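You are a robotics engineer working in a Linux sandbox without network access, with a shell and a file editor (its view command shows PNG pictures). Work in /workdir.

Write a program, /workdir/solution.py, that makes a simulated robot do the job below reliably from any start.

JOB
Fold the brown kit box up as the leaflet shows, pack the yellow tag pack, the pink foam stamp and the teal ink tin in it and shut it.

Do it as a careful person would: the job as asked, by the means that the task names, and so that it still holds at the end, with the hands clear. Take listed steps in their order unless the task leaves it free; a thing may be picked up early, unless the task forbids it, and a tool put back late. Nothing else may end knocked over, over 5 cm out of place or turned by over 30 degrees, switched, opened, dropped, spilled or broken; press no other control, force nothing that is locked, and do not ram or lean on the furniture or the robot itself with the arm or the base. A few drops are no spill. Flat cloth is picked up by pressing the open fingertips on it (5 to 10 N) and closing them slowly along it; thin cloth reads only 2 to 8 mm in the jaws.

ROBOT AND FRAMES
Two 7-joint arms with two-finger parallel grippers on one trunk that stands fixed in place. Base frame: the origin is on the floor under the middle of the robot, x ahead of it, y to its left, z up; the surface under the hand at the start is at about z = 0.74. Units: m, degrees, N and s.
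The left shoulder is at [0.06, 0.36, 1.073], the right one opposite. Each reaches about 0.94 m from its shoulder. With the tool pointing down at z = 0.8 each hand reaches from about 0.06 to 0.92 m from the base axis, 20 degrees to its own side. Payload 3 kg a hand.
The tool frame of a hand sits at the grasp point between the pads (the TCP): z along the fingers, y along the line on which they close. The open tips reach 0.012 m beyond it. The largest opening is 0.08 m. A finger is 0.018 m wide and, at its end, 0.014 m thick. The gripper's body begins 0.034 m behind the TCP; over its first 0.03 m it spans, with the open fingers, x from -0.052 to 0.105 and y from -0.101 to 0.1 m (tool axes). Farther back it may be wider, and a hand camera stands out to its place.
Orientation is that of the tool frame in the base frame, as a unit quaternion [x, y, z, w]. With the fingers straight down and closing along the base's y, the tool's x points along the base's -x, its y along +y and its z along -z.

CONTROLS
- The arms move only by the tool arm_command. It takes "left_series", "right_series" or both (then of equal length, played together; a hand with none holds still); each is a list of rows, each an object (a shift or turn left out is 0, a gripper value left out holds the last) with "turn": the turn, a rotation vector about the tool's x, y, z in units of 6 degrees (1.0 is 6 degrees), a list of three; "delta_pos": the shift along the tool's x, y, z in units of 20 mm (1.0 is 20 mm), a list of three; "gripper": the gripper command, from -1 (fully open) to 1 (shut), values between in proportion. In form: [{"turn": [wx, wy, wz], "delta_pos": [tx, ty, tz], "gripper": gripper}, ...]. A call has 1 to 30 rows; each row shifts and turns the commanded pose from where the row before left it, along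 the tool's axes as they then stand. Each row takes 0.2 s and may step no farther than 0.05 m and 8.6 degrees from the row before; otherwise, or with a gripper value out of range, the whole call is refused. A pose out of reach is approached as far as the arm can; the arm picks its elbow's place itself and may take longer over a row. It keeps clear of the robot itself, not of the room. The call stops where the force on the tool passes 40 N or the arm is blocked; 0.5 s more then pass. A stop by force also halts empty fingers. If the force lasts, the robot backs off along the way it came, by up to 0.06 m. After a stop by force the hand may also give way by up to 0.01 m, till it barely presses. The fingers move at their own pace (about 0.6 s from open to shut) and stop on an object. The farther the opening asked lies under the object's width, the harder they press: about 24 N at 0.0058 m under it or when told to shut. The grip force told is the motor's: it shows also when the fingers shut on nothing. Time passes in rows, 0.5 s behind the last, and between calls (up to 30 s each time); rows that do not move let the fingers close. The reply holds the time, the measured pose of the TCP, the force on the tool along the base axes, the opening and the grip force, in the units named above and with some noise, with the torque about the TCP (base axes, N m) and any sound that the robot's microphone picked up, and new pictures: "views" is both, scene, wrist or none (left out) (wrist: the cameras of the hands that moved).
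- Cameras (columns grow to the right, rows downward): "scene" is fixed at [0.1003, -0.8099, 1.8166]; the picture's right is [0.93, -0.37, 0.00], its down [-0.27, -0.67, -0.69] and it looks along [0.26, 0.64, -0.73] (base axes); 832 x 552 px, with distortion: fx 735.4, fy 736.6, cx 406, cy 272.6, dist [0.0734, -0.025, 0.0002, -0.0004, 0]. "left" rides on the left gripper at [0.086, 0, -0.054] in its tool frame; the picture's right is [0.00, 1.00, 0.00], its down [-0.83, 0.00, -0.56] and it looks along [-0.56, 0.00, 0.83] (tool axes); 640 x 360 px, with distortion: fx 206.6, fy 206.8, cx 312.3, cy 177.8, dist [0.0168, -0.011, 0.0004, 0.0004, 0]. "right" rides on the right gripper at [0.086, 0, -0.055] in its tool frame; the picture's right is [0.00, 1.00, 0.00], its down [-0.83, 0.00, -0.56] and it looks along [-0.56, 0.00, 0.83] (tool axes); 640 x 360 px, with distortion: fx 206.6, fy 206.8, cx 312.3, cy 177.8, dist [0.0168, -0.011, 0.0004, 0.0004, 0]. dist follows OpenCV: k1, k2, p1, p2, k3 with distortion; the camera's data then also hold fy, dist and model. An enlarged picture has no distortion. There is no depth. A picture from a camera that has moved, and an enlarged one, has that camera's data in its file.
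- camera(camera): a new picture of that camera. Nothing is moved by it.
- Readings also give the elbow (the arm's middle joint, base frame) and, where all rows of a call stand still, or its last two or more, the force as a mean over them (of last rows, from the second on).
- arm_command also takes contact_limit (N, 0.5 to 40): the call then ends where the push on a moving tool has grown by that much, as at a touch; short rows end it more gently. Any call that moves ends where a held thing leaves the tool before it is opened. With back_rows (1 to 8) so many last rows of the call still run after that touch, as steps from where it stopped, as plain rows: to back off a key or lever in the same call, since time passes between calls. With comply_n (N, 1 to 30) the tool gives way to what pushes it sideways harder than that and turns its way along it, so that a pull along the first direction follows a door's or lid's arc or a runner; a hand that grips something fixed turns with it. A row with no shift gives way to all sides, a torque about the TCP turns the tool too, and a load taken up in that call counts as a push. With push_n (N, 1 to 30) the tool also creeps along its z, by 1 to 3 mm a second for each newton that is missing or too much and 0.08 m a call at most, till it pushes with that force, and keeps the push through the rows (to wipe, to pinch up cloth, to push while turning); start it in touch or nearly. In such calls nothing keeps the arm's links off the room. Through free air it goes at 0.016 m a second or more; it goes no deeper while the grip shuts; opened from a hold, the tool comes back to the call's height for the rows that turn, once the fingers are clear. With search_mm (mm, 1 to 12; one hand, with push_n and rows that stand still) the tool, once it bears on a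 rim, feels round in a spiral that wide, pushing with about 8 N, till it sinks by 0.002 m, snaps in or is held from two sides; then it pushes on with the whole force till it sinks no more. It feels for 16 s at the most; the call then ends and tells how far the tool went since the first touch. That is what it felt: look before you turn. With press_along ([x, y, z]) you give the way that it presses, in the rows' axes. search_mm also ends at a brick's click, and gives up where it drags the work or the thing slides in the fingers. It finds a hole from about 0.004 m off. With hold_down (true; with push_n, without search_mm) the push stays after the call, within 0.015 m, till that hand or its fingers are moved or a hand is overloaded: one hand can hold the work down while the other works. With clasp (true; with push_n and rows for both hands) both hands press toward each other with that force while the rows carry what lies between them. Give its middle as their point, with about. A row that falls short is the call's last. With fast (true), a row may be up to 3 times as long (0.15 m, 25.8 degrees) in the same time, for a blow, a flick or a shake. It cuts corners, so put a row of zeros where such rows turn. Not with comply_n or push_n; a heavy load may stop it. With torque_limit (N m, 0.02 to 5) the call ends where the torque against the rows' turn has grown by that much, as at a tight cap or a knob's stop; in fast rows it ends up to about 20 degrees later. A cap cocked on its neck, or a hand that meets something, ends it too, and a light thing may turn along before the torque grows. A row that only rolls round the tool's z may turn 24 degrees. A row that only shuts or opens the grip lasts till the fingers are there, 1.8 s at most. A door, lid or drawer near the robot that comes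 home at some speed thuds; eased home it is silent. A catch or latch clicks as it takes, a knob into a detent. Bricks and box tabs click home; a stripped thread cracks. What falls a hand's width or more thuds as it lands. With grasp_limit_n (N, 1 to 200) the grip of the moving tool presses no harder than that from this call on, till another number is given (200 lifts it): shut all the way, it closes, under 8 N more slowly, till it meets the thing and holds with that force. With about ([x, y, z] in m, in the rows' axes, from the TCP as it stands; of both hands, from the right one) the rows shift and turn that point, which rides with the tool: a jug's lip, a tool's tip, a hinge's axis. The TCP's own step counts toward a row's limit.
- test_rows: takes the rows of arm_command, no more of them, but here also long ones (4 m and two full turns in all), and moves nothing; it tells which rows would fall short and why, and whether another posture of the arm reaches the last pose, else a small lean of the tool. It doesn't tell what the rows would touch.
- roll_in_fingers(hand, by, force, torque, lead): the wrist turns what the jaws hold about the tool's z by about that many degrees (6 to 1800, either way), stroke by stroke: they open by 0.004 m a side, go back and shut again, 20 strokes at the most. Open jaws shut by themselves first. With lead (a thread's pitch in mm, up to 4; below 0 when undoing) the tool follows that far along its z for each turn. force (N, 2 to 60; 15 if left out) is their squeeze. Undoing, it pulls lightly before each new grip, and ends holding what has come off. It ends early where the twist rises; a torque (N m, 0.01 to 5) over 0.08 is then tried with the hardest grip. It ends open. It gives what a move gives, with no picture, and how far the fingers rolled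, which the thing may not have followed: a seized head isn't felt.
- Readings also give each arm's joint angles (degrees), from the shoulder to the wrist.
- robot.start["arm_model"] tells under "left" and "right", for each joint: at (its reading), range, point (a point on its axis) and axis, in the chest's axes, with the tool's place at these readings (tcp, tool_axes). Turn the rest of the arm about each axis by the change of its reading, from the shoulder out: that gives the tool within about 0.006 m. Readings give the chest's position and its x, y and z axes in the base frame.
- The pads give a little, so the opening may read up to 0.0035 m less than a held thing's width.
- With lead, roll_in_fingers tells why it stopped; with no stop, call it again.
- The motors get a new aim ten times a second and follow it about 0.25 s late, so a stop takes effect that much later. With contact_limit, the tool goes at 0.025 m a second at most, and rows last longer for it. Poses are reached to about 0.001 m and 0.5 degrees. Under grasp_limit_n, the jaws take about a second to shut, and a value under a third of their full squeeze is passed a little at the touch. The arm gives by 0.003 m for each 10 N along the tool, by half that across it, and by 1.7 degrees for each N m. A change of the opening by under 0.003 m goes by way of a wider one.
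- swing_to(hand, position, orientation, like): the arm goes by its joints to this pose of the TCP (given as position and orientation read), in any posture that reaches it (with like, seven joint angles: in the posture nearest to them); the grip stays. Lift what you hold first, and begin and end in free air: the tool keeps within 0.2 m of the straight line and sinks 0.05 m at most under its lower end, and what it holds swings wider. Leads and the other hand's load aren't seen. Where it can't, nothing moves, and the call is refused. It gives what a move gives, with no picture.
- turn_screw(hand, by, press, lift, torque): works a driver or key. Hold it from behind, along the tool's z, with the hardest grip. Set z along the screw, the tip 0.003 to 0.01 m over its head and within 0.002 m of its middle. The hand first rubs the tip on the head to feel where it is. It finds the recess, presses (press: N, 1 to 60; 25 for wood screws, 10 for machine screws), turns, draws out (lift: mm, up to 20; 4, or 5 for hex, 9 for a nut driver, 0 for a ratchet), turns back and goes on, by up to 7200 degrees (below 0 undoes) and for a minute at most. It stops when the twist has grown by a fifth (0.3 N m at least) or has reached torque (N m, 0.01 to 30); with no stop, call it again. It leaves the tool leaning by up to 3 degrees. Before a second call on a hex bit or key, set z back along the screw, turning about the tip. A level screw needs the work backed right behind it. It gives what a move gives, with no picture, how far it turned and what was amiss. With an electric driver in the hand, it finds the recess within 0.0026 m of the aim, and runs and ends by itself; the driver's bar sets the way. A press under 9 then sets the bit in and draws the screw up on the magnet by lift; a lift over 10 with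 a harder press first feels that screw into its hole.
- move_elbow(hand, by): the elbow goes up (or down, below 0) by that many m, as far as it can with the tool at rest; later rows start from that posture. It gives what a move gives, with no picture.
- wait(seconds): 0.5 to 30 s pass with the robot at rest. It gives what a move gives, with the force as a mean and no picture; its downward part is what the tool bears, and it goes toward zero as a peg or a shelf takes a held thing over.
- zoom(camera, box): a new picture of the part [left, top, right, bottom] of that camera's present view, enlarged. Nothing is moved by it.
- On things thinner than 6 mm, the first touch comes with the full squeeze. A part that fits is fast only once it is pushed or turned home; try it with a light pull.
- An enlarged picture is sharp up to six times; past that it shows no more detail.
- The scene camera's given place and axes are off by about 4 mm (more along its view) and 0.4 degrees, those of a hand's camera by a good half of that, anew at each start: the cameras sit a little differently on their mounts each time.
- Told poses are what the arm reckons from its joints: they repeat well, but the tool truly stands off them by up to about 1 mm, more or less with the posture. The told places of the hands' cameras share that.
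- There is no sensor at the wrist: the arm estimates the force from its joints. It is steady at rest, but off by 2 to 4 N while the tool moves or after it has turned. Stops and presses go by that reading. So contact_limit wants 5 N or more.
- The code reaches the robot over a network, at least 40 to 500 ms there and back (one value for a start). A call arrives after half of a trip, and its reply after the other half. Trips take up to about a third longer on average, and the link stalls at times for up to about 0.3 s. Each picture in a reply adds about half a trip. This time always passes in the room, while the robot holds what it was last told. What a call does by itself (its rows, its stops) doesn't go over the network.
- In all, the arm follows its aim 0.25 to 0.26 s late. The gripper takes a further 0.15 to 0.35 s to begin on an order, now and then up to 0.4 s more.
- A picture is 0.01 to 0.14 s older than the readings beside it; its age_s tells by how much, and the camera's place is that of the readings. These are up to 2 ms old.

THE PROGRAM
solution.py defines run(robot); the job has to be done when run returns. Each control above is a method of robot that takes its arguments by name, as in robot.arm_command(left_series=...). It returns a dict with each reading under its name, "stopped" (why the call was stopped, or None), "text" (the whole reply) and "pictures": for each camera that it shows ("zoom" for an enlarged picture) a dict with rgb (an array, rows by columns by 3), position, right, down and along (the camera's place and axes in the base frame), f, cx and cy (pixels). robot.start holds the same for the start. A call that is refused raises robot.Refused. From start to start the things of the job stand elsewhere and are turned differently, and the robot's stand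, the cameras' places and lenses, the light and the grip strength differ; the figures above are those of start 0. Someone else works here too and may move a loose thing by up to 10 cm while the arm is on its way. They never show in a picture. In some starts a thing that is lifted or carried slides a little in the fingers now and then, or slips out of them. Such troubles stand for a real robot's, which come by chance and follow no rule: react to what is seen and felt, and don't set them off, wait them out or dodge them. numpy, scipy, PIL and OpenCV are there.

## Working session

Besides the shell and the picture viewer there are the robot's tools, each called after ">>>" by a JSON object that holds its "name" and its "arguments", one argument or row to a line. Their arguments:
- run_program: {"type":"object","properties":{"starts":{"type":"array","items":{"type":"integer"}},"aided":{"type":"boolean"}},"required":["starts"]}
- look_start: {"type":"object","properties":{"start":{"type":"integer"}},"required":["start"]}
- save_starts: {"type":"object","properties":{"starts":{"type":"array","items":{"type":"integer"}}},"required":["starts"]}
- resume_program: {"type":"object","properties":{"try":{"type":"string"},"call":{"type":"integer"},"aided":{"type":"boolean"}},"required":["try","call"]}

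Start 0 reads:
time: 0.0
left_position: [0.3815, 0.352, 1.0172]
left_orientation: [0.0, 1.0, 0.0, 0.0]
left_force: [0.0, 0.0, 0.0]
left_wrist_torque: [0.0, 0.0, 0.0]
left_width: 0.08
left_finger_force: 0.1
left_joint angles: [-2.5, -38.1, 4.1, 162.4, 3.0, 55.7, -1.0]
left_elbow: [-0.0699, 0.3481, 1.3721]
right_position: [0.6264, -0.0041, 0.9863]
right_orientation: [0.001, 1.0, 0.0, -0.001]
right_force: [0.0, 0.0, 0.0]
right_wrist_torque: [0.0, 0.0, 0.0]
right_width: 0.08
right_finger_force: 0.0
right_joint angles: [28.6, 25.5, 4.1, 95.9, -2.0, 58.8, 33.4]
right_elbow: [0.2421, -0.254, 1.323]
chest position: [-0.0, -0.0, 1.0729]
chest axes: [[1.0, 0.0, 0.0], [0.0, 1.0, 0.0], [0.0, 0.0, 1.0]]
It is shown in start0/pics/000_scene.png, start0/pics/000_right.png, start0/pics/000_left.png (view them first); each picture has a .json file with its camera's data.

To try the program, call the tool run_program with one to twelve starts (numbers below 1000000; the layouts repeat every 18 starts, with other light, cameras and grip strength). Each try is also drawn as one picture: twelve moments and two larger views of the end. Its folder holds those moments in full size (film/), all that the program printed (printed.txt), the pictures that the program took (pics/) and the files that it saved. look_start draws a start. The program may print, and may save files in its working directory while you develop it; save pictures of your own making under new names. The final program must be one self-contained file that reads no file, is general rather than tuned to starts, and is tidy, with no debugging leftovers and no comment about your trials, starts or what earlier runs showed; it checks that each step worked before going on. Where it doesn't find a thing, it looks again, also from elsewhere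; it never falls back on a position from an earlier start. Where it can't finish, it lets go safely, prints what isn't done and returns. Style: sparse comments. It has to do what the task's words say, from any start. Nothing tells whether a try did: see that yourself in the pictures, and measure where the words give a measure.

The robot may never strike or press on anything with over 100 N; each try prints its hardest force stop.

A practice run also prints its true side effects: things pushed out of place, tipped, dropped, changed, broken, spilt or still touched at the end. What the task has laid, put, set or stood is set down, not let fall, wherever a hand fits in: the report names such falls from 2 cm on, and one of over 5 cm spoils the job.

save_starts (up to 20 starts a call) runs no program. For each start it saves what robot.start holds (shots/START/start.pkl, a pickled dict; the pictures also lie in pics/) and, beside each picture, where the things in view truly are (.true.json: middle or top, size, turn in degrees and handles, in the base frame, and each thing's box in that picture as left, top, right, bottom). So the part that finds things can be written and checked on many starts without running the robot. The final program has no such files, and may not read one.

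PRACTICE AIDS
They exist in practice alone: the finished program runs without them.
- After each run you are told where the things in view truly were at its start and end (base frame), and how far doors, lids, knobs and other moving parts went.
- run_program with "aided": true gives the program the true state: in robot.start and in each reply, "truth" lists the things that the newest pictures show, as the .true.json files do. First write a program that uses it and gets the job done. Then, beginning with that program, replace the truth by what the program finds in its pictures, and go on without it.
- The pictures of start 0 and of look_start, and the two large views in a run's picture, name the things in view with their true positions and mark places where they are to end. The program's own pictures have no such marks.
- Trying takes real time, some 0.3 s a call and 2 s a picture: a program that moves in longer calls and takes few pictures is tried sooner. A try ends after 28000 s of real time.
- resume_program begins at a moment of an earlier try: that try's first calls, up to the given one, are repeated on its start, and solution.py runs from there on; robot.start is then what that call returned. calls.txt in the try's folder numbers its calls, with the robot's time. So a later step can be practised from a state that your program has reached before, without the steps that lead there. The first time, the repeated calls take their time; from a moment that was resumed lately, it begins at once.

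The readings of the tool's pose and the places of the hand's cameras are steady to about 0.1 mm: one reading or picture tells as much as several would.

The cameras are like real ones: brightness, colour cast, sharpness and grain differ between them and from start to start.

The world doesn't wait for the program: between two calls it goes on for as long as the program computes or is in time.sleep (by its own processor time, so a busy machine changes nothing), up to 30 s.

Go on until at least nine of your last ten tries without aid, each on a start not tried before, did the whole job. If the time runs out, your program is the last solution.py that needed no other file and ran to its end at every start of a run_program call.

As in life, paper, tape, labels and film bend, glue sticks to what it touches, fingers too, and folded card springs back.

```bash
cd /workdir; ls -laR . | head -50; cat start0/pics/*.json; nproc; free -g; python3 -c "import sys, cv2, scipy, numpy; print(sys.version, cv2.__version__, scipy.__version__, numpy.__version__)"
```

```text
.:
total 16
drwxr-xr-x  4 agent agent 4096 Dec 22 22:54 .
drwxr-xr-x 22 root  root  4096 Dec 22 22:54 ..
drwxr-xr-x  2 agent agent 4096 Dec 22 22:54 pics
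drwxr-xr-x  3 agent agent 4096 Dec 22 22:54 start0

./pics:
total 8
drwxr-xr-x 2 agent agent 4096 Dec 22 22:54 .
drwxr-xr-x 4 agent agent 4096 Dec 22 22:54 ..

./start0:
total 12
drwxr-xr-x 3 agent agent 4096 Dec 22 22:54 .
drwxr-xr-x 4 agent agent 4096 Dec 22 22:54 ..
drwxr-xr-x 2 agent agent 4096 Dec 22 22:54 pics

./start0/pics:
total 1220
drwxr-xr-x 2 agent agent   4096 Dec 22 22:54 .
drwxr-xr-x 3 agent agent   4096 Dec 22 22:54 ..
-rw-r--r-- 1 agent agent    271 Jan  1  1970 000_left.json
-rw-r--r-- 1 agent agent 348039 Jan  1  1970 000_left.png
-rw-r--r-- 1 agent agent    275 Jan  1  1970 000_right.json
-rw-r--r-- 1 agent agent 345175 Jan  1  1970 000_right.png
-rw-r--r-- 1 agent agent    276 Jan  1  1970 000_scene.json
-rw-r--r-- 1 agent agent 529470 Jan  1  1970 000_scene.png
{"position": [0.2958, 0.3525, 1.0711], "right": [0.0002, 1.0, -0.001], "down": [0.8269, 0.0005, 0.5624], "along": [0.5624, -0.001, -0.8269], "f": 206.6, "cx": 312.3, "cy": 177.8, "fy": 206.8, "dist": [0.0168, -0.011, 0.0004, 0.0004, 0], "model": "radial", "age_s": 0.035}{"position": [0.5409, -0.0034, 1.0413], "right": [0.0017, 1.0, -0.0019], "down": [0.8276, -0.0004, 0.5614], "along": [0.5614, -0.0024, -0.8276], "f": 206.6, "cx": 312.3, "cy": 177.8, "fy": 206.8, "dist": [0.0168, -0.011, 0.0004, 0.0004, 0], "model": "radial", "age_s": 0.037}{"position": [0.1003, -0.8099, 1.8166], "right": [0.9271, -0.3748, 0.0], "down": [-0.2721, -0.673, -0.6878], "along": [0.2578, 0.6376, -0.7259], "f": 735.4, "cx": 406.0, "cy": 272.6, "fy": 736.6, "dist": [0.0734, -0.025, 0.0002, -0.0004, 0], "model": "radial", "age_s": 0.105}2
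               total        used        free      shared  buff/cache   available
Mem:               3           0           3           0           0           3
Swap:              0           0           0
3.13.15 (main, Aug  5 2026, 12:25:43) [GCC 15.3.0] 4.12.0 1.16.1 2.3.5
```

View /workdir/start0/pics/000_scene.png

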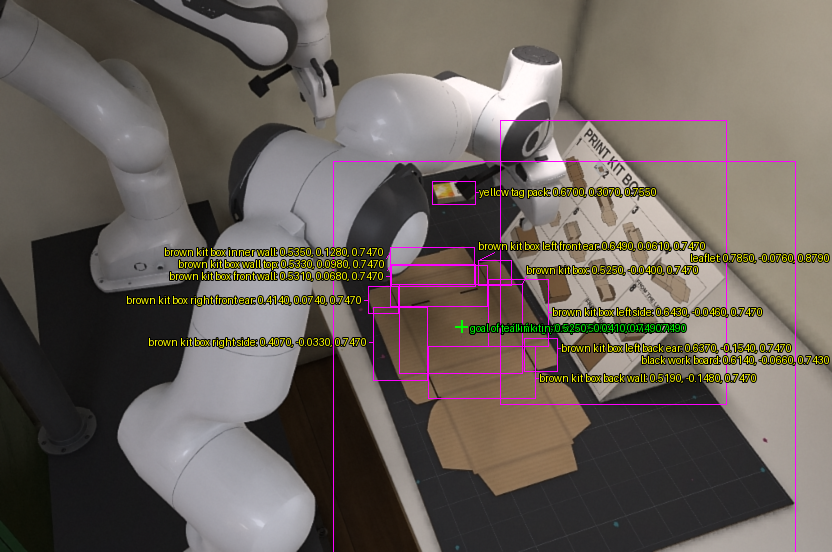

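View /workdir/start0/pics/000_right.png

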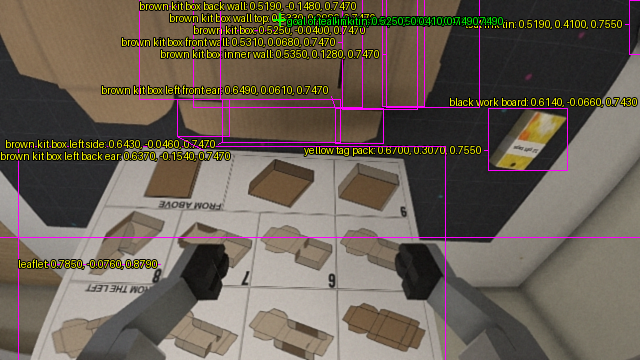

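View /workdir/start0/pics/000_left.png

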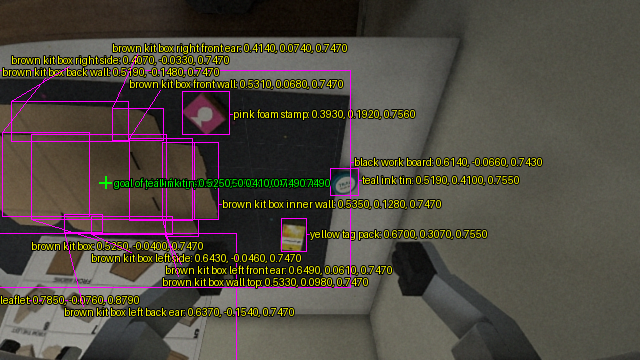

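>>> {"name": "save_starts", "arguments": {
  "starts": [0,1,2,3,4,5,6,7,8,9,10,11,12,13,14,15,16,17]
}}

```text
shots/0: start.pkl, pics/000_scene.true.json, pics/000_right.true.json, pics/000_left.true.json
shots/1: start.pkl, pics/000_scene.true.json, pics/000_right.true.json, pics/000_left.true.json
shots/2: start.pkl, pics/000_scene.true.json, pics/000_right.true.json, pics/000_left.true.json
shots/3: start.pkl, pics/000_scene.true.json, pics/000_right.true.json, pics/000_left.true.json
shots/4: start.pkl, pics/000_scene.true.json, pics/000_right.true.json, pics/000_left.true.json
shots/5: start.pkl, pics/000_scene.true.json, pics/000_right.true.json, pics/000_left.true.json
shots/6: start.pkl, pics/000_scene.true.json, pics/000_right.true.json, pics/000_left.true.json
shots/7: start.pkl, pics/000_scene.true.json, pics/000_right.true.json, pics/000_left.true.json
shots/8: start.pkl, pics/000_scene.true.json, pics/000_right.true.json, pics/000_left.true.json
shots/9: start.pkl, pics/000_scene.true.json, pics/000_right.true.json, pics/000_left.true.json
shots/10: start.pkl, pics/000_scene.true.json, pics/000_right.true.json, pics/000_left.true.json
shots/11: start.pkl, pics/000_scene.true.json, pics/000_right.true.json, pics/000_left.true.json
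shots/12: start.pkl, pics/000_scene.true.json, pics/000_right.true.json, pics/000_left.true.json
shots/13: start.pkl, pics/000_scene.true.json, pics/000_right.true.json, pics/000_left.true.json
shots/14: start.pkl, pics/000_scene.true.json, pics/000_right.true.json, pics/000_left.true.json
shots/15: start.pkl, pics/000_scene.true.json, pics/000_right.true.json, pics/000_left.true.json
shots/16: start.pkl, pics/000_scene.true.json, pics/000_right.true.json, pics/000_left.true.json
shots/17: start.pkl, pics/000_scene.true.json, pics/000_right.true.json, pics/000_left.true.json
```

```bash
cd /workdir; ls shots/0 shots/0/pics; python3 -c "
import json
for c in ['scene','right','left']:
    d=json.load(open(f'shots/0/pics/000_{c}.true.json'))
    print(c)
    print(json.dumps(d)[:6000])
"
python3 -c "
import pickle
d=pickle.load(open('shots/0/start.pkl','rb'))
for k,v in d.items():
    if k=='pictures':
        for c,p in v.items(): print(c,{a:(b.shape if a=='rgb' else b) for a,b in p.items()})
    else: print(k,v)
"
```

```text
shots/0:
pics
start.pkl

shots/0/pics:
000_left.json
000_left.png
000_left.true.json
000_right.json
000_right.png
000_right.true.json
000_scene.json
000_scene.png
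000_scene.true.json
scene
{"time_s": 0.0, "things": [{"name": "brown kit box", "centre": [0.525, -0.04, 0.747], "size": [0.183, 0.163, 0.003], "yaw": 177.0, "tilt": 0, "foot_top_z": [0.746, 0.749], "box": [399, 284, 522, 373]}, {"name": "yellow tag pack", "centre": [0.67, 0.307, 0.755], "size": [0.048, 0.085, 0.018], "yaw": -99.0, "tilt": 0, "foot_top_z": [0.746, 0.764], "box": [432, 181, 475, 204]}, {"name": "brown kit box inside", "top": [0.525, -0.041, 0.749], "size": [0.156, 0.126], "yaw": 177.0}, {"name": "pink foam stamp", "centre": [0.393, 0.192, 0.756], "size": [0.045, 0.045, 0.02], "yaw": 125.0, "tilt": 0, "foot_top_z": [0.746, 0.766]}, {"name": "teal ink tin", "centre": [0.519, 0.41, 0.755], "size": [0.048, 0.048, 0.021], "yaw": 104.0, "tilt": 12, "foot_top_z": [0.738, 0.771]}, {"name": "leaflet", "centre": [0.785, -0.076, 0.879], "size": [0.42, 0.193, 0.265], "yaw": -93.0, "tilt": 0, "foot_top_z": [0.746, 1.011], "box": [500, 120, 726, 404]}, {"name": "brown kit box left side", "centre": [0.643, -0.046, 0.747], "moves": "turns", "axis": [-0.06, -1.0, 0.0], "pivot": [0.617, -0.045, 0.747], "now": 0.0, "shut_open": [90.0, 0.0], "box": [488, 279, 548, 346]}, {"name": "brown kit box left front ear", "centre": [0.649, 0.061, 0.747], "handles": [[0.64, 0.084, 0.747]], "moves": "turns", "axis": [1.0, -0.06, 0.0], "pivot": [0.648, 0.032, 0.747], "now": -0.0, "shut_open": [90.0, 0.0], "box": [478, 260, 511, 285]}, {"name": "black work board", "centre": [0.614, -0.066, 0.743], "size": [0.92, 0.54, 0.006], "yaw": -93.0, "tilt": 0, "foot_top_z": [0.74, 0.746], "box": [333, 161, 795, 559]}, {"name": "brown kit box front wall", "centre": [0.531, 0.068, 0.747], "moves": "turns", "axis": [1.0, -0.06, 0.0], "pivot": [0.53, 0.042, 0.747], "now": -0.0, "shut_open": [90.0, 0.0],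 "box": [390, 265, 487, 306]}, {"name": "brown kit box wall top", "centre": [0.533, 0.098, 0.747], "moves": "turns", "axis": [1.0, -0.06, 0.0], "pivot": [0.533, 0.095, 0.747], "now": -0.0, "shut_open": [90.0, 0.0], "box": [391, 264, 475, 286]}, {"name": "brown kit box left back ear", "centre": [0.637, -0.154, 0.747], "handles": [[0.625, -0.176, 0.747]], "moves": "turns", "axis": [-1.0, 0.06, 0.0], "pivot": [0.64, -0.124, 0.747], "now": 0.0, "shut_open": [90.0, 0.0], "box": [524, 338, 557, 371]}, {"name": "brown kit box inner wall", "centre": [0.535, 0.128, 0.747], "handles": [[0.536, 0.146, 0.747]], "moves": "turns", "axis": [1.0, -0.06, 0.0], "pivot": [0.533, 0.102, 0.747], "now": 0.0, "shut_open": [90.0, 0.0], "box": [390, 247, 474, 284]}, {"name": "brown kit box back wall", "centre": [0.519, -0.148, 0.747], "moves": "turns", "axis": [-1.0, 0.06, 0.0], "pivot": [0.521, -0.121, 0.747], "now": -0.0, "shut_open": [90.0, 0.0], "box": [428, 346, 535, 398]}, {"name": "brown kit box right side", "centre": [0.407, -0.033, 0.747], "moves": "turns", "axis": [0.06, 1.0, 0.0], "pivot": [0.434, -0.035, 0.747], "now": 0.0, "shut_open": [90.0, 0.0], "box": [373, 307, 427, 380]}, {"name": "brown kit box right front ear", "centre": [0.414, 0.074, 0.747], "handles": [[0.419, 0.097, 0.747]], "moves": "turns", "axis": [1.0, -0.06, 0.0], "pivot": [0.411, 0.045, 0.747], "now": -0.0, "shut_open": [90.0, 0.0], "box": [368, 286, 398, 313]}]}
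right
{"time_s": 0.0, "things": [{"name": "brown kit box", "centre": [0.525, -0.04, 0.747], "size": [0.183, 0.163, 0.003], "yaw": 177.0, "tilt": 0, "foot_top_z": [0.746, 0.749], "box": [193, -44, 362, 107]}, {"name": "yellow tag pack", "centre": [0.67, 0.307, 0.755], "size": [0.048, 0.085, 0.018], "yaw": -99.0, "tilt": 0, "foot_top_z": [0.746, 0.764], "box": [488, 108, 567, 170]}, {"name": "brown kit box inside", "top": [0.525, -0.041, 0.749], "size": [0.156, 0.126], "yaw": 177.0}, {"name": "pink foam stamp", "centre": [0.393, 0.192, 0.756], "size": [0.045, 0.045, 0.02], "yaw": 125.0, "tilt": 0, "foot_top_z": [0.746, 0.766]}, {"name": "teal ink tin", "centre": [0.519, 0.41, 0.755], "size": [0.048, 0.048, 0.021], "yaw": 104.0, "tilt": 12, "foot_top_z": [0.738, 0.771], "box": [629, 0, 662, 54]}, {"name": "leaflet", "centre": [0.785, -0.076, 0.879], "size": [0.42, 0.193, 0.265], "yaw": -93.0, "tilt": 0, "foot_top_z": [0.746, 1.011], "box": [18, 146, 445, 377]}, {"name": "brown kit box left side", "centre": [0.643, -0.046, 0.747], "moves": "turns", "axis": [-0.06, -1.0, 0.0], "pivot": [0.617, -0.045, 0.747], "now": 0.0, "shut_open": [90.0, 0.0], "box": [222, 99, 340, 142]}, {"name": "brown kit box left front ear", "centre": [0.649, 0.061, 0.747], "handles": [[0.64, 0.084, 0.747]], "moves": "turns", "axis": [1.0, -0.06, 0.0], "pivot": [0.648, 0.032, 0.747], "now": -0.0, "shut_open": [90.0, 0.0], "box": [335, 108, 383, 143]}, {"name": "black work board", "centre": [0.614, -0.066, 0.743], "size": [0.92, 0.54, 0.006], "yaw": -93.0, "tilt": 0, "foot_top_z": [0.74, 0.746], "box": [-46, -5, 672, 237]}, {"name": "brown kit box front wall", "centre": [0.531, 0.068, 0.747], "moves": "turns", "axis": [1.0, -0.06, 0.0], "pivot": [0.53, 0.042, 0.747], "now": -0.0, "shut_open": [90.0, 0.0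], "box": [342, -44, 417, 109]}, {"name": "brown kit box wall top", "centre": [0.533, 0.098, 0.747], "moves": "turns", "axis": [1.0, -0.06, 0.0], "pivot": [0.533, 0.095, 0.747], "now": -0.0, "shut_open": [90.0, 0.0], "box": [382, -44, 424, 106]}, {"name": "brown kit box left back ear", "centre": [0.637, -0.154, 0.747], "handles": [[0.625, -0.176, 0.747]], "moves": "turns", "axis": [-1.0, 0.06, 0.0], "pivot": [0.64, -0.124, 0.747], "now": 0.0, "shut_open": [90.0, 0.0], "box": [177, 99, 229, 136]}, {"name": "brown kit box inner wall", "centre": [0.535, 0.128, 0.747], "handles": [[0.536, 0.146, 0.747]], "moves": "turns", "axis": [1.0, -0.06, 0.0], "pivot": [0.533, 0.102, 0.747], "now": 0.0, "shut_open": [90.0, 0.0], "box": [386, -44, 479, 107]}, {"name": "brown kit box back wall", "centre": [0.519, -0.148, 0.747], "moves": "turns", "axis": [-1.0, 0.06, 0.0], "pivot": [0.521, -0.121, 0.747], "now": -0.0, "shut_open": [90.0, 0.0], "box": [139, -44, 220, 99]}, {"name": "brown kit box right side", "centre": [0.407, -0.033, 0.747], "moves": "turns", "axis": [0.06, 1.0, 0.0], "pivot": [0.434, -0.035, 0.747], "now": 0.0, "shut_open": [90.0, 0.0]}, {"name": "brown kit box right front ear", "centre": [0.414, 0.074, 0.747], "handles": [[0.419, 0.097, 0.747]], "moves": "turns", "axis": [1.0, -0.06, 0.0], "pivot": [0.411, 0.045, 0.747], "now": -0.0, "shut_open": [90.0, 0.0]}]}
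left
{"time_s": 0.0, "things": [{"name": "brown kit box", "centre": [0.525, -0.04, 0.747], "size": [0.183, 0.163, 0.003], "yaw": 177.0, "tilt": 0, "foot_top_z": [0.746, 0.749], "box": [31, 134, 166, 219]}, {"name": "yellow tag pack", "centre": [0.67, 0.307, 0.755], "size": [0.048, 0.085, 0.018], "yaw": -99.0, "tilt": 0, "foot_top_z": [0.746, 0.764], "box": [281, 218, 306, 251]}, {"name": "brown kit box inside", "top": [0.525, -0.041, 0.749], "size": [0.156, 0.126], "yaw": 177.0}, {"name": "pink foam stamp", "centre": [0.393, 0.192, 0.756], "size": [0.045, 0.045, 0.02], "yaw": 125.0, "tilt": 0, "foot_top_z": [0.746, 0.766], "box": [182, 91, 229, 134]}, {"name": "teal ink tin", "centre": [0.519, 0.41, 0.755], "size": [0.048, 0.048, 0.021], "yaw": 104.0, "tilt": 12, "foot_top_z": [0.738, 0.771], "box": [330, 168, 358, 195]}, {"name": "leaflet", "centre": [0.785, -0.076, 0.879], "size": [0.42, 0.193, 0.265], "yaw": -93.0, "tilt": 0, "foot_top_z": [0.746, 1.011], "box": [-19, 233, 236, 366]}, {"name": "brown kit box left side", "centre": [0.643, -0.046, 0.747], "moves": "turns", "axis": [-0.06, -1.0, 0.0], "pivot": [0.617, -0.045, 0.747], "now": 0.0, "shut_open": [90.0, 0.0], "box": [91, 216, 172, 234]}, {"name": "brown kit box left front ear", "centre": [0.649, 0.061, 0.747], "handles": [[0.64, 0.084, 0.747]], "moves": "turns", "axis": [1.0, -0.06, 0.0], "pivot": [0.648, 0.032, 0.747], "now": -0.0, "shut_open": [90.0, 0.0], "box": [165, 219, 198, 236]}, {"name": "black work board", "centre": [0.614, -0.066, 0.743], "size": [0.92, 0.54, 0.006], "yaw": -93.0, "tilt": 0, "foot_top_z": [0.74, 0.746], "box": [-41, 70, 350, 287]}, {"name": "brown kit box front wall", "centre": [0.531, 0.068, 0.747], "moves": "turns", "axis": [1.0, -0.06, 0.0], "pivot": [0.53, 0.042, 0.747], "now":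 -0.0, "shut_open": [90.0, 0.0], "box": [129, 138, 192, 220]}, {"name": "brown kit box wall top", "centre": [0.533, 0.098, 0.747], "moves": "turns", "axis": [1.0, -0.06, 0.0], "pivot": [0.533, 0.095, 0.747], "now": -0.0, "shut_open": [90.0, 0.0], "box": [162, 142, 194, 219]}, {"name": "brown kit box left back ear", "centre": [0.637, -0.154, 0.747], "handles": [[0.625, -0.176, 0.747]], "moves": "turns", "axis": [-1.0, 0.06, 0.0], "pivot": [0.64, -0.124, 0.747], "now": 0.0, "shut_open": [90.0, 0.0], "box": [64, 214, 102, 232]}, {"name": "brown kit box inner wall", "centre": [0.535, 0.128, 0.747], "handles": [[0.536, 0.146, 0.747]], "moves": "turns", "axis": [1.0, -0.06, 0.0], "pivot": [0.533, 0.102, 0.747], "now": 0.0, "shut_open": [90.0, 0.0], "box": [166, 142, 218, 219]}, {"name": "brown kit box back wall", "centre": [0.519, -0.148, 0.747], "moves": "turns", "axis": [-1.0, 0.06, 0.0], "pivot": [0.521, -0.121, 0.747], "now": -0.0, "shut_open": [90.0, 0.0], "box": [2, 132, 89, 216]}, {"name": "brown kit box right side", "centre": [0.407, -0.033, 0.747], "moves": "turns", "axis": [0.06, 1.0, 0.0], "pivot": [0.434, -0.035, 0.747], "now": 0.0, "shut_open": [90.0, 0.0], "box": [11, 101, 128, 141]}, {"name": "brown kit box right front ear", "centre": [0.414, 0.074, 0.747], "handles": [[0.419, 0.097, 0.747]], "moves": "turns", "axis": [1.0, -0.06, 0.0], "pivot": [0.411, 0.045, 0.747], "now": -0.0, "shut_open": [90.0, 0.0], "box": [112, 108, 163, 140]}]}
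stopped None
text time: 0.0
left_position: [0.3815, 0.352, 1.0172]
left_orientation: [0.0, 1.0, 0.0, 0.0]
left_force: [0.0, 0.0, 0.0]
left_wrist_torque: [0.0, 0.0, 0.0]
left_width: 0.08
left_finger_force: 0.1
left_joint angles: [-2.5, -38.1, 4.1, 162.4, 3.0, 55.7, -1.0]
left_elbow: [-0.0699, 0.3481, 1.3721]
right_position: [0.6264, -0.0041, 0.9863]
right_orientation: [0.001, 1.0, 0.0, -0.001]
right_force: [0.0, 0.0, 0.0]
right_wrist_torque: [0.0, 0.0, 0.0]
right_width: 0.08
right_finger_force: 0.0
right_joint angles: [28.6, 25.5, 4.1, 95.9, -2.0, 58.8, 33.4]
right_elbow: [0.2421, -0.254, 1.323]
chest position: [-0.0, -0.0, 1.0729]
chest axes: [[1.0, 0.0, 0.0], [0.0, 1.0, 0.0], [0.0, 0.0, 1.0]]
time 0.0
left_position [0.3815, 0.352, 1.0172]
left_orientation [0.0, 1.0, 0.0, 0.0]
left_force [0.0, 0.0, 0.0]
left_wrist_torque [0.0, 0.0, 0.0]
left_width 0.08
left_finger_force 0.1
left_joint angles [-2.5, -38.1, 4.1, 162.4, 3.0, 55.7, -1.0]
left_elbow [-0.0699, 0.3481, 1.3721]
right_position [0.6264, -0.0041, 0.9863]
right_orientation [0.001, 1.0, 0.0, -0.001]
right_force [0.0, 0.0, 0.0]
right_wrist_torque [0.0, 0.0, 0.0]
right_width 0.08
right_finger_force 0.0
right_joint angles [28.6, 25.5, 4.1, 95.9, -2.0, 58.8, 33.4]
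right_elbow [0.2421, -0.254, 1.323]
chest position [-0.0, -0.0, 1.0729]
chest axes [[1.0, 0.0, 0.0], [0.0, 1.0, 0.0], [0.0, 0.0, 1.0]]
scene {'position': array([ 0.1003, -0.8099,  1.8166]), 'right': array([ 0.9271, -0.3748,  0.    ]), 'down': array([-0.2721, -0.673 , -0.6878]), 'along': array([ 0.2578,  0.6376, -0.7259]), 'f': 735.4, 'cx': 406.0, 'cy': 272.6, 'fy': 736.6, 'dist': array([ 0.0734, -0.025 ,  0.0002, -0.0004,  0.    ]), 'model': 'radial', 'age_s': 0.105, 'rgb': (552, 832, 3)}
right {'position': array([ 0.5409, -0.0034,  1.0413]), 'right': array([ 0.0017,  1.    , -0.0019]), 'down': array([ 8.276e-01, -4.000e-04,  5.614e-01]), 'along': array([ 0.5614, -0.0024, -0.8276]), 'f': 206.6, 'cx': 312.3, 'cy': 177.8, 'fy': 206.8, 'dist': array([ 0.0168, -0.011 ,  0.0004,  0.0004,  0.    ]), 'model': 'radial', 'age_s': 0.037, 'rgb': (360, 640, 3)}
left {'position': array([0.2958, 0.3525, 1.0711]), 'right': array([ 2.e-04,  1.e+00, -1.e-03]), 'down': array([8.269e-01, 5.000e-04, 5.624e-01]), 'along': array([ 0.5624, -0.001 , -0.8269]), 'f': 206.6, 'cx': 312.3, 'cy': 177.8, 'fy': 206.8, 'dist': array([ 0.0168, -0.011 ,  0.0004,  0.0004,  0.    ]), 'model': 'radial', 'age_s': 0.035, 'rgb': (360, 640, 3)}
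arm_model {'left': {'at': [-2.52, -38.13, 4.1, 162.38, 3.02, 55.74, -0.99], 'range': [[-164.0, 164.0], [-99.0, 99.0], [-164.0, 164.0], [6.0, 174.0], [-164.0, 164.0], [-33.0, 179.0], [-209.0, 119.0]], 'point': [[0.06, 0.36, 0.0], [0.06, 0.36, 0.0], [-0.1349, 0.3514, 0.2486], [-0.07, 0.3484, 0.2994], [0.2937, 0.3504, 0.1512], [0.2937, 0.3504, 0.1512], [0.3817, 0.352, 0.0442]], 'axis': [[0.0, 0.0, -1.0], [-0.044, 0.999, 0.0], [0.6169, 0.0272, -0.7866], [0.0123, 0.999, 0.0441], [-0.8262, -0.0147, 0.5632], [-0.0174, 0.9999, 0.0006], [0.0003, -0.0006, 1.0]], 'slides': [False, False, False, False, False, False, False], 'tcp': [0.3816, 0.3521, -0.0558], 'tool_axes': [[-1.0, -0.0001, 0.0003], [-0.0001, 1.0, 0.0006], [-0.0003, 0.0006, -1.0]]}, 'right': {'at': [28.58, 25.52, 4.11, 95.88, -2.01, 58.77, 33.43], 'range': [[-164.0, 164.0], [-99.0, 99.0], [-164.0, 164.0], [6.0, 174.0], [-164.0, 164.0], [-33.0, 179.0], [-209.0, 119.0]], 'point': [[0.06, -0.36, 0.0], [0.06, -0.36, 0.0], [0.1795, -0.2949, 0.2852], [0.2419, -0.2541, 0.2497], [0.5533, -0.0526, 0.1205], [0.5533, -0.0526, 0.1205], [0.6266, -0.0042, 0.0134]], 'axis': [[0.0, 0.0, 1.0], [-0.4784, 0.8781, 0.0], [0.3783, 0.2061, 0.9024], [-0.5341, 0.8449, 0.0309], [0.7134, 0.4699, -0.5199], [-0.5496, 0.8354, 0.001], [-0.0018, -0.0001, -1.0]], 'slides': [False, False, False, False, False, False, False], 'tcp': [0.6264, -0.0042, -0.0866], 'tool_axes': [[-1.0, 0.0016, 0.0018], [0.0016, 1.0, -0.0001], [-0.0018, -0.0001, -1.0]]}}
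```

```bash
cd /workdir; python3 -c "
import json,pickle
for s in range(18):
    T={}
    for c in ['scene','right','left']:
        d=json.load(open(f'shots/{s}/pics/000_{c}.true.json'))
        for t in d['things']: T[t['name']]=t
    st=pickle.load(open(f'shots/{s}/start.pkl','rb'))
    print(s, 'L',st['left_position'],'R',st['right_position'], st['chest position'])
    for n in ['brown kit box','brown kit box inside','yellow tag pack','pink foam stamp','teal ink tin','leaflet','black work board']:
        t=T.get(n)
        if t: print('   ',n,t.get('centre',t.get('top')),t['size'],t['yaw'],t.get('tilt'))
    print('    others',[n for n in T if not n.startswith('brown') and n not in ['yellow tag pack','pink foam stamp','teal ink tin','leaflet','black work board']], len([n for n in T if n.startswith('brown')]))
"
python3 -c "
from PIL import Image
W=Image.new('RGB',(416*4,276*5))
for s in range(18):
    W.paste(Image.open(f'shots/{s}/pics/000_scene.png').resize((416,276)),(416*(s%4),276*(s//4)))
W.save('/tmp/all.png')
"
```

```text
0 L [0.3815, 0.352, 1.0172] R [0.6264, -0.0041, 0.9863] [-0.0, -0.0, 1.0729]
    brown kit box [0.525, -0.04, 0.747] [0.183, 0.163, 0.003] 177.0 0
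    brown kit box inside [0.525, -0.041, 0.749] [0.156, 0.126] 177.0 None
    yellow tag pack [0.67, 0.307, 0.755] [0.048, 0.085, 0.018] -99.0 0
    pink foam stamp [0.393, 0.192, 0.756] [0.045, 0.045, 0.02] 125.0 0
    teal ink tin [0.519, 0.41, 0.755] [0.048, 0.048, 0.021] 104.0 12
    leaflet [0.785, -0.076, 0.879] [0.42, 0.193, 0.265] -93.0 0
    black work board [0.614, -0.066, 0.743] [0.92, 0.54, 0.006] -93.0 0
    others [] 11
1 L [0.5557, 0.3595, 1.0399] R [0.5924, -0.1274, 1.0162] [-0.0, -0.0001, 1.0731]
    brown kit box [0.665, 0.022, 0.747] [0.183, 0.163, 0.003] 177.0 0
    brown kit box inside [0.665, 0.02, 0.749] [0.156, 0.126] 177.0 None
    yellow tag pack [0.828, 0.339, 0.755] [0.048, 0.085, 0.018] -140.0 0
    pink foam stamp [0.632, 0.316, 0.756] [0.045, 0.045, 0.02] -128.0 0
    teal ink tin [0.514, 0.305, 0.756] [0.048, 0.048, 0.021] 170.0 0
    black work board [0.754, -0.004, 0.743] [0.92, 0.54, 0.006] -93.0 0
    others [] 12
2 L [0.416, 0.3161, 1.0882] R [0.4798, -0.0691, 1.0386] [-0.0, -0.0001, 1.0729]
    brown kit box [0.521, -0.045, 0.747] [0.183, 0.163, 0.003] 180.0 0
    brown kit box inside [0.521, -0.047, 0.749] [0.156, 0.126] 180.0 None
    yellow tag pack [0.678, 0.225, 0.755] [0.048, 0.085, 0.018] 147.0 0
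    pink foam stamp [0.391, 0.297, 0.756] [0.045, 0.045, 0.02] -85.0 0
    teal ink tin [0.472, 0.339, 0.756] [0.048, 0.048, 0.021] -29.0 0
    black work board [0.611, -0.067, 0.743] [0.92, 0.54, 0.006] -90.0 0
    others [] 12
3 L [0.573, 0.367, 1.0132] R [0.4086, -0.0419, 1.0645] [-0.0002, -0.0, 1.0731]
    brown kit box [0.609, -0.034, 0.747] [0.183, 0.163, 0.003] -177.0 0
    brown kit box inside [0.609, -0.035, 0.749] [0.156, 0.126] -177.0 None
    yellow tag pack [0.66, 0.283, 0.755] [0.048, 0.085, 0.018] 99.0 0
    pink foam stamp [0.553, 0.217, 0.756] [0.045, 0.045, 0.02] -99.0 0
    teal ink tin [0.542, 0.294, 0.756] [0.048, 0.048, 0.021] -83.0 0
    black work board [0.7, -0.051, 0.743] [0.92, 0.54, 0.006] -87.0 0
    others [] 12
4 L [0.4239, 0.4204, 1.0658] R [0.6018, 0.0219, 0.9932] [0.0001, -0.0, 1.0731]
    brown kit box [0.574, 0.065, 0.747] [0.183, 0.163, 0.003] -178.0 0
    brown kit box inside [0.574, 0.064, 0.749] [0.156, 0.126] -178.0 None
    yellow tag pack [0.58, 0.321, 0.755] [0.048, 0.085, 0.018] -101.0 0
    pink foam stamp [0.692, 0.357, 0.756] [0.045, 0.045, 0.02] 76.0 0
    teal ink tin [0.592, 0.48, 0.756] [0.048, 0.048, 0.021] 78.0 0
    leaflet [0.836, 0.053, 0.879] [0.42, 0.193, 0.265] -88.0 0
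    black work board [0.664, 0.047, 0.743] [0.92, 0.54, 0.006] -88.0 0
    others [] 11
5 L [0.5299, 0.3123, 1.0463] R [0.5636, -0.1367, 1.0406] [0.0, -0.0, 1.0728]
    brown kit box [0.581, -0.086, 0.747] [0.183, 0.163, 0.003] -174.0 0
    brown kit box inside [0.581, -0.088, 0.749] [0.156, 0.126] -174.0 None
    yellow tag pack [0.633, 0.232, 0.755] [0.048, 0.085, 0.018] 80.0 0
    pink foam stamp [0.498, 0.208, 0.756] [0.045, 0.045, 0.02] 28.0 0
    teal ink tin [0.476, 0.356, 0.754] [0.048, 0.048, 0.021] -83.0 11
    black work board [0.673, -0.098, 0.743] [0.92, 0.54, 0.006] -84.0 0
    others [] 12
6 L [0.4171, 0.3736, 0.998] R [0.4838, 0.031, 0.986] [0.0, 0.0002, 1.0731]
    brown kit box [0.546, 0.02, 0.747] [0.183, 0.163, 0.003] -175.0 0
    brown kit box inside [0.546, 0.019, 0.749] [0.156, 0.126] -175.0 None
    yellow tag pack [0.609, 0.274, 0.755] [0.048, 0.085, 0.018] 179.0 0
    pink foam stamp [0.512, 0.401, 0.756] [0.045, 0.045, 0.02] -168.0 0
    teal ink tin [0.414, 0.36, 0.756] [0.048, 0.048, 0.021] -71.0 0
    black work board [0.637, 0.007, 0.743] [0.92, 0.54, 0.006] -85.0 0
    others [] 12
7 L [0.4764, 0.354, 0.9927] R [0.4783, -0.0811, 1.0593] [0.0003, 0.0002, 1.0731]
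    brown kit box [0.548, 0.038, 0.747] [0.183, 0.163, 0.003] 174.0 0
    brown kit box inside [0.548, 0.036, 0.749] [0.156, 0.126] 174.0 None
    yellow tag pack [0.679, 0.365, 0.755] [0.048, 0.085, 0.018] 26.0 0
    pink foam stamp [0.484, 0.347, 0.756] [0.045, 0.045, 0.02] -72.0 0
    teal ink tin [0.612, 0.276, 0.756] [0.048, 0.048, 0.021] 67.0 0
    others [] 13
8 L [0.5076, 0.3486, 0.9809] R [0.5445, -0.1207, 1.0882] [-0.0001, 0.0002, 1.073]
    brown kit box [0.654, -0.009, 0.747] [0.183, 0.163, 0.003] -170.0 0
    brown kit box inside [0.654, -0.011, 0.749] [0.156, 0.126] -170.0 None
    yellow tag pack [0.696, 0.382, 0.755] [0.048, 0.085, 0.018] -174.0 0
    pink foam stamp [0.467, 0.268, 0.756] [0.045, 0.045, 0.02] -74.0 0
    teal ink tin [0.473, 0.146, 0.756] [0.048, 0.048, 0.021] -2.0 0
    black work board [0.746, -0.016, 0.743] [0.92, 0.54, 0.006] -80.0 0
    others [] 12
9 L [0.534, 0.4082, 1.0125] R [0.6122, -0.1149, 1.0324] [0.0001, -0.0001, 1.073]
    brown kit box [0.653, -0.051, 0.747] [0.183, 0.163, 0.003] 178.0 0
    brown kit box inside [0.653, -0.052, 0.749] [0.156, 0.126] 178.0 None
    yellow tag pack [0.557, 0.329, 0.755] [0.048, 0.085, 0.018] -135.0 0
    pink foam stamp [0.613, 0.202, 0.756] [0.045, 0.045, 0.02] 104.0 0
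    teal ink tin [0.711, 0.185, 0.756] [0.048, 0.048, 0.021] -89.0 0
    black work board [0.742, -0.075, 0.743] [0.92, 0.54, 0.006] -92.0 0
    others [] 12
10 L [0.4655, 0.4149, 1.0127] R [0.6344, -0.133, 0.9919] [0.0, 0.0, 1.073]
    brown kit box [0.601, -0.076, 0.747] [0.183, 0.163, 0.003] -173.0 0
    brown kit box inside [0.601, -0.077, 0.749] [0.156, 0.126] -173.0 None
    yellow tag pack [0.641, 0.295, 0.755] [0.048, 0.085, 0.018] -25.0 0
    pink foam stamp [0.406, 0.207, 0.756] [0.045, 0.045, 0.02] 73.0 0
    teal ink tin [0.45, 0.321, 0.756] [0.048, 0.048, 0.021] -88.0 0
    leaflet [0.864, -0.064, 0.879] [0.42, 0.193, 0.265] -83.0 0
    black work board [0.693, -0.086, 0.743] [0.92, 0.54, 0.006] -83.0 0
    others [] 11
11 L [0.5086, 0.3012, 1.0448] R [0.6046, -0.165, 1.0441] [0.0001, -0.0, 1.0731]
    brown kit box [0.598, -0.098, 0.747] [0.183, 0.163, 0.003] -175.0 0
    brown kit box inside [0.598, -0.099, 0.749] [0.156, 0.126] -175.0 None
    yellow tag pack [0.485, 0.178, 0.755] [0.048, 0.085, 0.018] -28.0 0
    pink foam stamp [0.724, 0.192, 0.756] [0.045, 0.045, 0.02] -90.0 0
    teal ink tin [0.61, 0.147, 0.756] [0.048, 0.048, 0.021] 97.0 0
    leaflet [0.861, -0.097, 0.879] [0.42, 0.193, 0.265] -85.0 0
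    black work board [0.69, -0.112, 0.743] [0.92, 0.54, 0.006] -85.0 0
    others [] 11
12 L [0.4491, 0.3784, 1.0554] R [0.6045, -0.1649, 1.0052] [-0.0, 0.0001, 1.073]
    brown kit box [0.642, -0.054, 0.747] [0.183, 0.163, 0.003] -178.0 0
    brown kit box inside [0.642, -0.055, 0.749] [0.156, 0.126] -178.0 None
    yellow tag pack [0.657, 0.197, 0.755] [0.048, 0.085, 0.018] 19.0 0
    pink foam stamp [0.699, 0.357, 0.756] [0.045, 0.045, 0.02] -65.0 0
    teal ink tin [0.524, 0.249, 0.756] [0.048, 0.048, 0.021] -128.0 0
    black work board [0.733, -0.072, 0.743] [0.92, 0.54, 0.006] -88.0 0
    others [] 12
13 L [0.3491, 0.3373, 1.0855] R [0.4098, -0.0306, 1.0882] [0.0001, 0.0001, 1.0731]
    brown kit box [0.537, 0.011, 0.747] [0.183, 0.163, 0.003] -177.0 0
    brown kit box inside [0.537, 0.009, 0.749] [0.156, 0.126] -177.0 None
    yellow tag pack [0.655, 0.321, 0.755] [0.048, 0.085, 0.018] -92.0 0
    pink foam stamp [0.477, 0.25, 0.756] [0.045, 0.045, 0.02] 86.0 0
    teal ink tin [0.549, 0.361, 0.756] [0.048, 0.048, 0.021] -9.0 0
    black work board [0.628, -0.006, 0.743] [0.92, 0.54, 0.006] -87.0 0
    others [] 12
14 L [0.4634, 0.3928, 1.0824] R [0.5324, 0.0173, 1.0044] [-0.0001, 0.0001, 1.0731]
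    brown kit box [0.689, 0.049, 0.747] [0.183, 0.163, 0.003] -177.0 0
    brown kit box inside [0.689, 0.048, 0.749] [0.156, 0.126] -177.0 None
    yellow tag pack [0.684, 0.384, 0.755] [0.048, 0.085, 0.018] 67.0 0
    pink foam stamp [0.622, 0.469, 0.756] [0.045, 0.045, 0.02] 36.0 0
    teal ink tin [0.804, 0.265, 0.756] [0.048, 0.048, 0.021] 174.0 0
    black work board [0.78, 0.032, 0.743] [0.92, 0.54, 0.006] -87.0 0
    others [] 12
15 L [0.435, 0.3232, 1.0066] R [0.6018, -0.1008, 1.0527] [0.0001, 0.0001, 1.073]
    brown kit box [0.628, -0.027, 0.747] [0.183, 0.163, 0.003] -171.0 0
    brown kit box inside [0.628, -0.029, 0.749] [0.156, 0.126] -171.0 None
    yellow tag pack [0.704, 0.322, 0.755] [0.048, 0.085, 0.018] -138.0 0
    pink foam stamp [0.527, 0.199, 0.756] [0.045, 0.045, 0.02] -180.0 0
    teal ink tin [0.69, 0.22, 0.756] [0.048, 0.048, 0.021] -160.0 0
    black work board [0.72, -0.035, 0.743] [0.92, 0.54, 0.006] -81.0 0
    others [] 12
16 L [0.5457, 0.416, 1.0454] R [0.6125, -0.0442, 1.0042] [-0.0001, 0.0001, 1.0731]
    brown kit box [0.727, -0.003, 0.747] [0.183, 0.163, 0.003] 175.0 0
    brown kit box inside [0.727, -0.005, 0.749] [0.156, 0.126] 175.0 None
    yellow tag pack [0.752, 0.246, 0.755] [0.048, 0.085, 0.018] 129.0 0
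    pink foam stamp [0.803, 0.447, 0.754] [0.045, 0.045, 0.02] -89.0 9
    teal ink tin [0.703, 0.45, 0.754] [0.048, 0.048, 0.021] 126.0 11
    black work board [0.815, -0.033, 0.743] [0.92, 0.54, 0.006] -95.0 0
    others [] 12
17 L [0.5621, 0.4085, 1.017] R [0.6417, -0.1828, 1.0695] [-0.0, -0.0001, 1.0729]
    brown kit box [0.57, -0.037, 0.747] [0.183, 0.163, 0.003] 179.0 0
    brown kit box inside [0.57, -0.039, 0.749] [0.156, 0.126] 179.0 None
    yellow tag pack [0.658, 0.339, 0.755] [0.048, 0.085, 0.018] 58.0 0
    pink foam stamp [0.559, 0.211, 0.756] [0.045, 0.045, 0.02] 84.0 0
    teal ink tin [0.681, 0.226, 0.756] [0.048, 0.048, 0.021] 119.0 0
    leaflet [0.831, -0.062, 0.879] [0.42, 0.193, 0.265] -91.0 0
    black work board [0.659, -0.06, 0.743] [0.92, 0.54, 0.006] -91.0 0
    others [] 11
```

View /tmp/all.png

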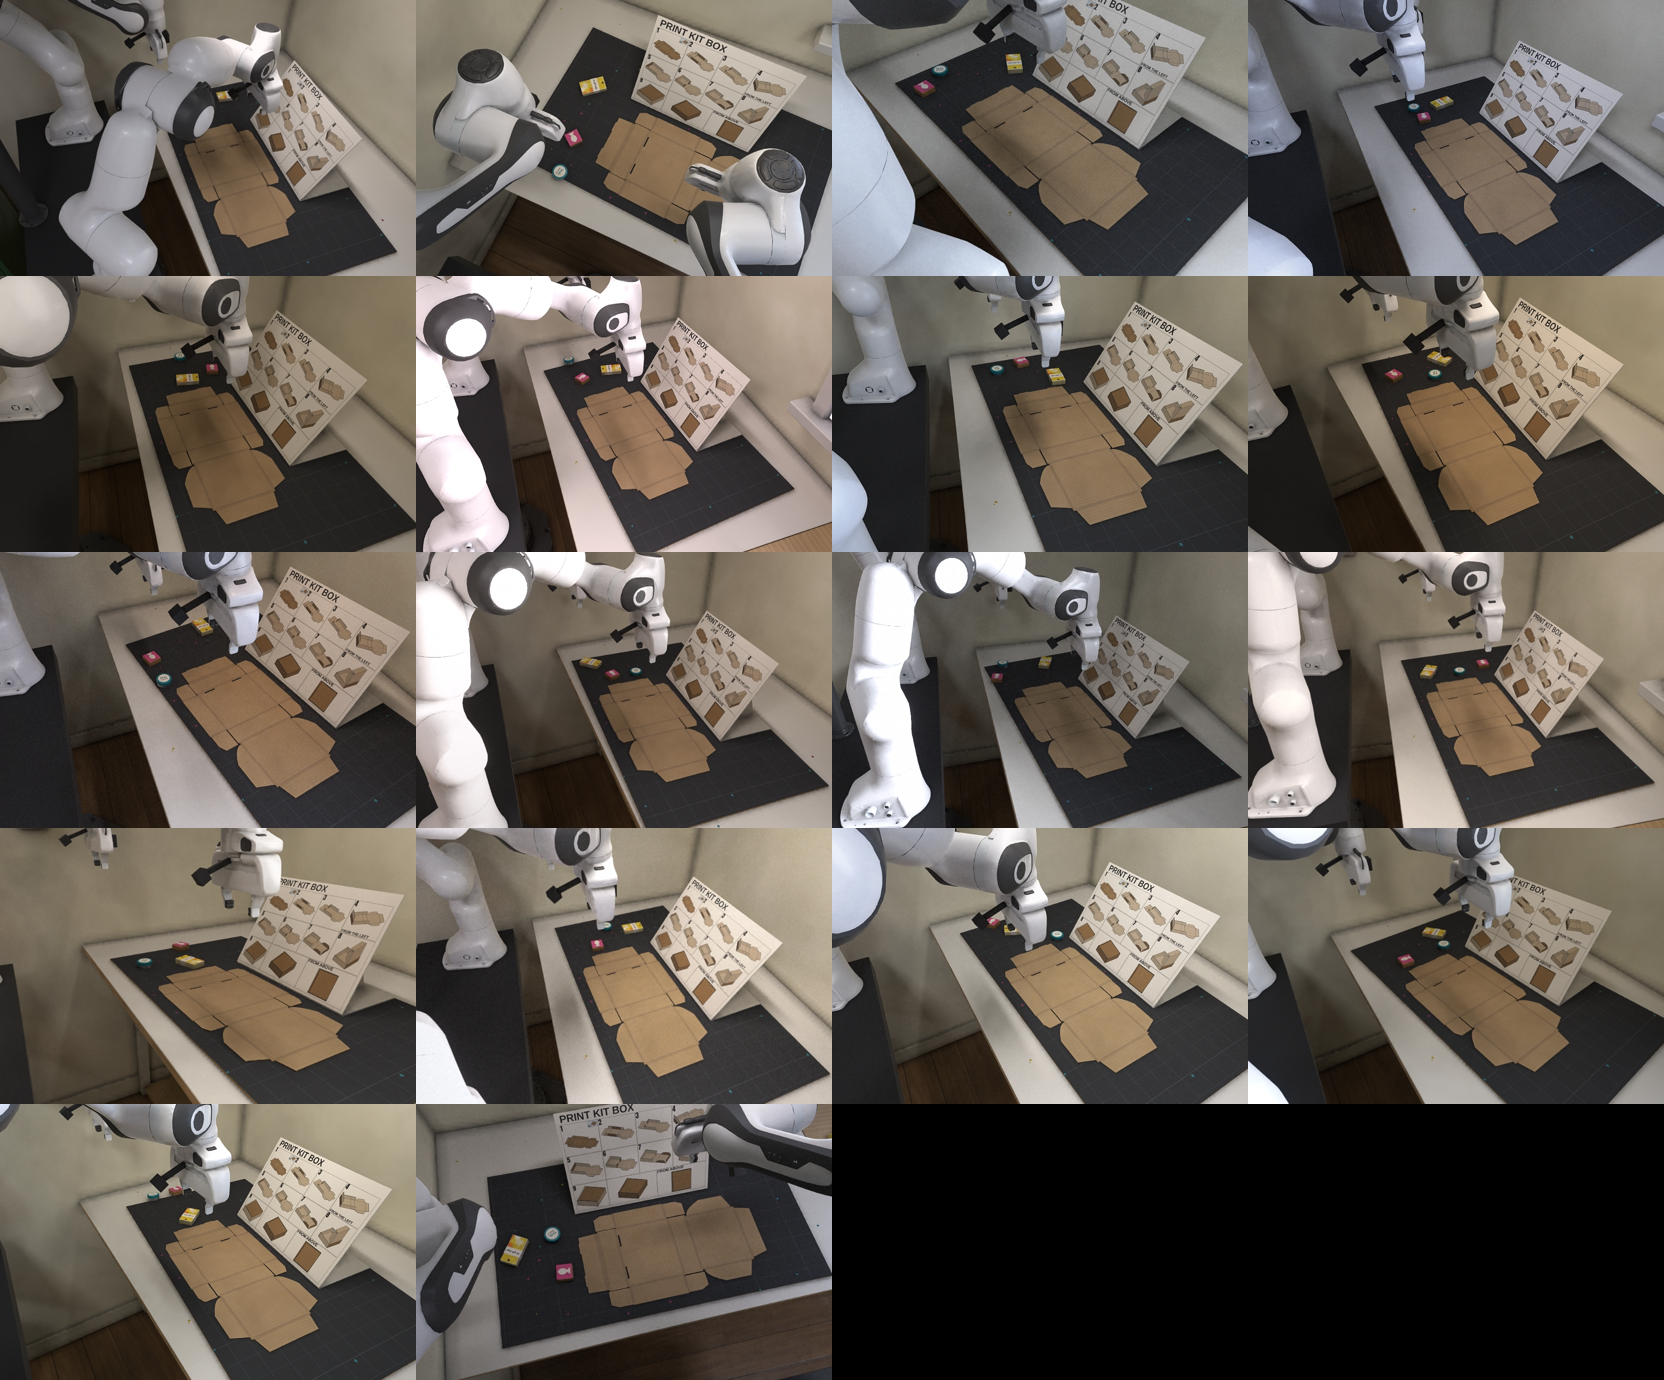

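```bash
cd /workdir; python3 -c "
import json,pickle
import numpy as np
A={}
for s in range(18):
    T={}
    for c in ['scene','right','left']:
        d=json.load(open(f'shots/{s}/pics/000_{c}.true.json'))
        for t in d['things']: T[t['name']]=t
    b=T['brown kit box']; a=np.radians(b['yaw']-180); R=np.array([[np.cos(a),-np.sin(a),0],[np.sin(a),np.cos(a),0],[0,0,1]])
    for n,t in T.items():
        if 'pivot' in t:
            A.setdefault(n,[]).append(np.r_[R.T@(np.array(t['centre'])-b['centre']),R.T@(np.array(t['pivot'])-b['centre']),R.T@np.array(t['axis']), R.T@(np.array(t.get('handles',[b['centre']])[0])-b['centre']),t['shut_open']])
np.set_printoptions(precision=4,suppress=True,linewidth=200)
for n,v in A.items(): print(n,len(v),np.mean(v,0))
"
cat > solution.py <<'EOF'
import numpy as np
from PIL import Image
def run(robot):
    r = robot.zoom(camera="scene", box=[470, 30, 790, 270])
    Image.fromarray(r["pictures"]["zoom"]["rgb"]).save("z0.png")
    print({k:v for k,v in r["pictures"]["zoom"].items() if k!='rgb'}, r["pictures"]["zoom"]["rgb"].shape)
    for i,b in enumerate([[470,50,630,160],[600,90,770,200],[440,120,600,240],[560,170,740,300]]):
        r = robot.zoom(camera="scene", box=b)
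    print(r["text"])
    print([m for m in dir(robot) if not m.startswith('_')])
EOF
```

```text
brown kit box left side 15 [ 0.1181  0.0002  0.      0.0914  0.0002  0.      0.0015 -1.001   0.      0.      0.      0.     90.      0.    ]
brown kit box left front ear 6 [ 0.1182  0.1076  0.      0.1187  0.0785  0.      1.0018  0.0002  0.      0.1074  0.1302  0.     90.      0.    ]
brown kit box front wall 16 [-0.      0.1085  0.      0.      0.0818  0.      1.0009  0.0006  0.      0.      0.      0.     90.      0.    ]
brown kit box wall top 12 [ 0.0001  0.1382  0.      0.0003  0.1348  0.      1.0009  0.0009  0.      0.      0.      0.     90.      0.    ]
brown kit box left back ear 14 [ 0.118  -0.1073  0.      0.1188 -0.078   0.     -1.0005 -0.0015  0.      0.1074 -0.13    0.     90.      0.    ]
brown kit box inner wall 11 [ 0.0002  0.1676  0.     -0.0001  0.1414  0.      1.0011  0.      0.      0.0001  0.1858  0.     90.      0.    ]
brown kit box back wall 18 [-0.0002 -0.1082  0.     -0.0002 -0.0815  0.     -1.0009 -0.0011  0.      0.      0.      0.     90.      0.    ]
brown kit box right side 17 [-0.1183  0.0002  0.     -0.0915  0.0002  0.     -0.0007  1.0009  0.      0.      0.      0.     90.      0.    ]
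brown kit box right front ear 12 [-0.1178  0.1078  0.     -0.1186  0.0784  0.      1.001  -0.0001  0.     -0.1137  0.1304  0.     90.      0.    ]
brown kit box right back ear 17 [-0.1181 -0.1074  0.     -0.1188 -0.078   0.     -1.0008 -0.0016  0.     -0.1138 -0.1301  0.     90.      0.    ]
brown kit box right lid wing 13 [-0.1075 -0.2145  0.     -0.0871 -0.2113  0.     -0.0009  1.0008  0.     -0.1241 -0.2269  0.     90.      0.    ]
brown kit box lid 16 [-0.0001 -0.2112  0.     -0.0002 -0.1346  0.     -1.0006 -0.0016  0.      0.      0.      0.     90.      0.    ]
brown kit box lid flap 3 [ 0.0009 -0.3095  0.      0.001  -0.2875  0.     -1.0007 -0.005   0.      0.0011 -0.3245  0.     90.      0.    ]
brown kit box left lid wing 6 [ 0.108  -0.2142  0.      0.0877 -0.211   0.      0.0033 -0.9998  0.      0.1246 -0.2267  0.     90.      0.    ]
```

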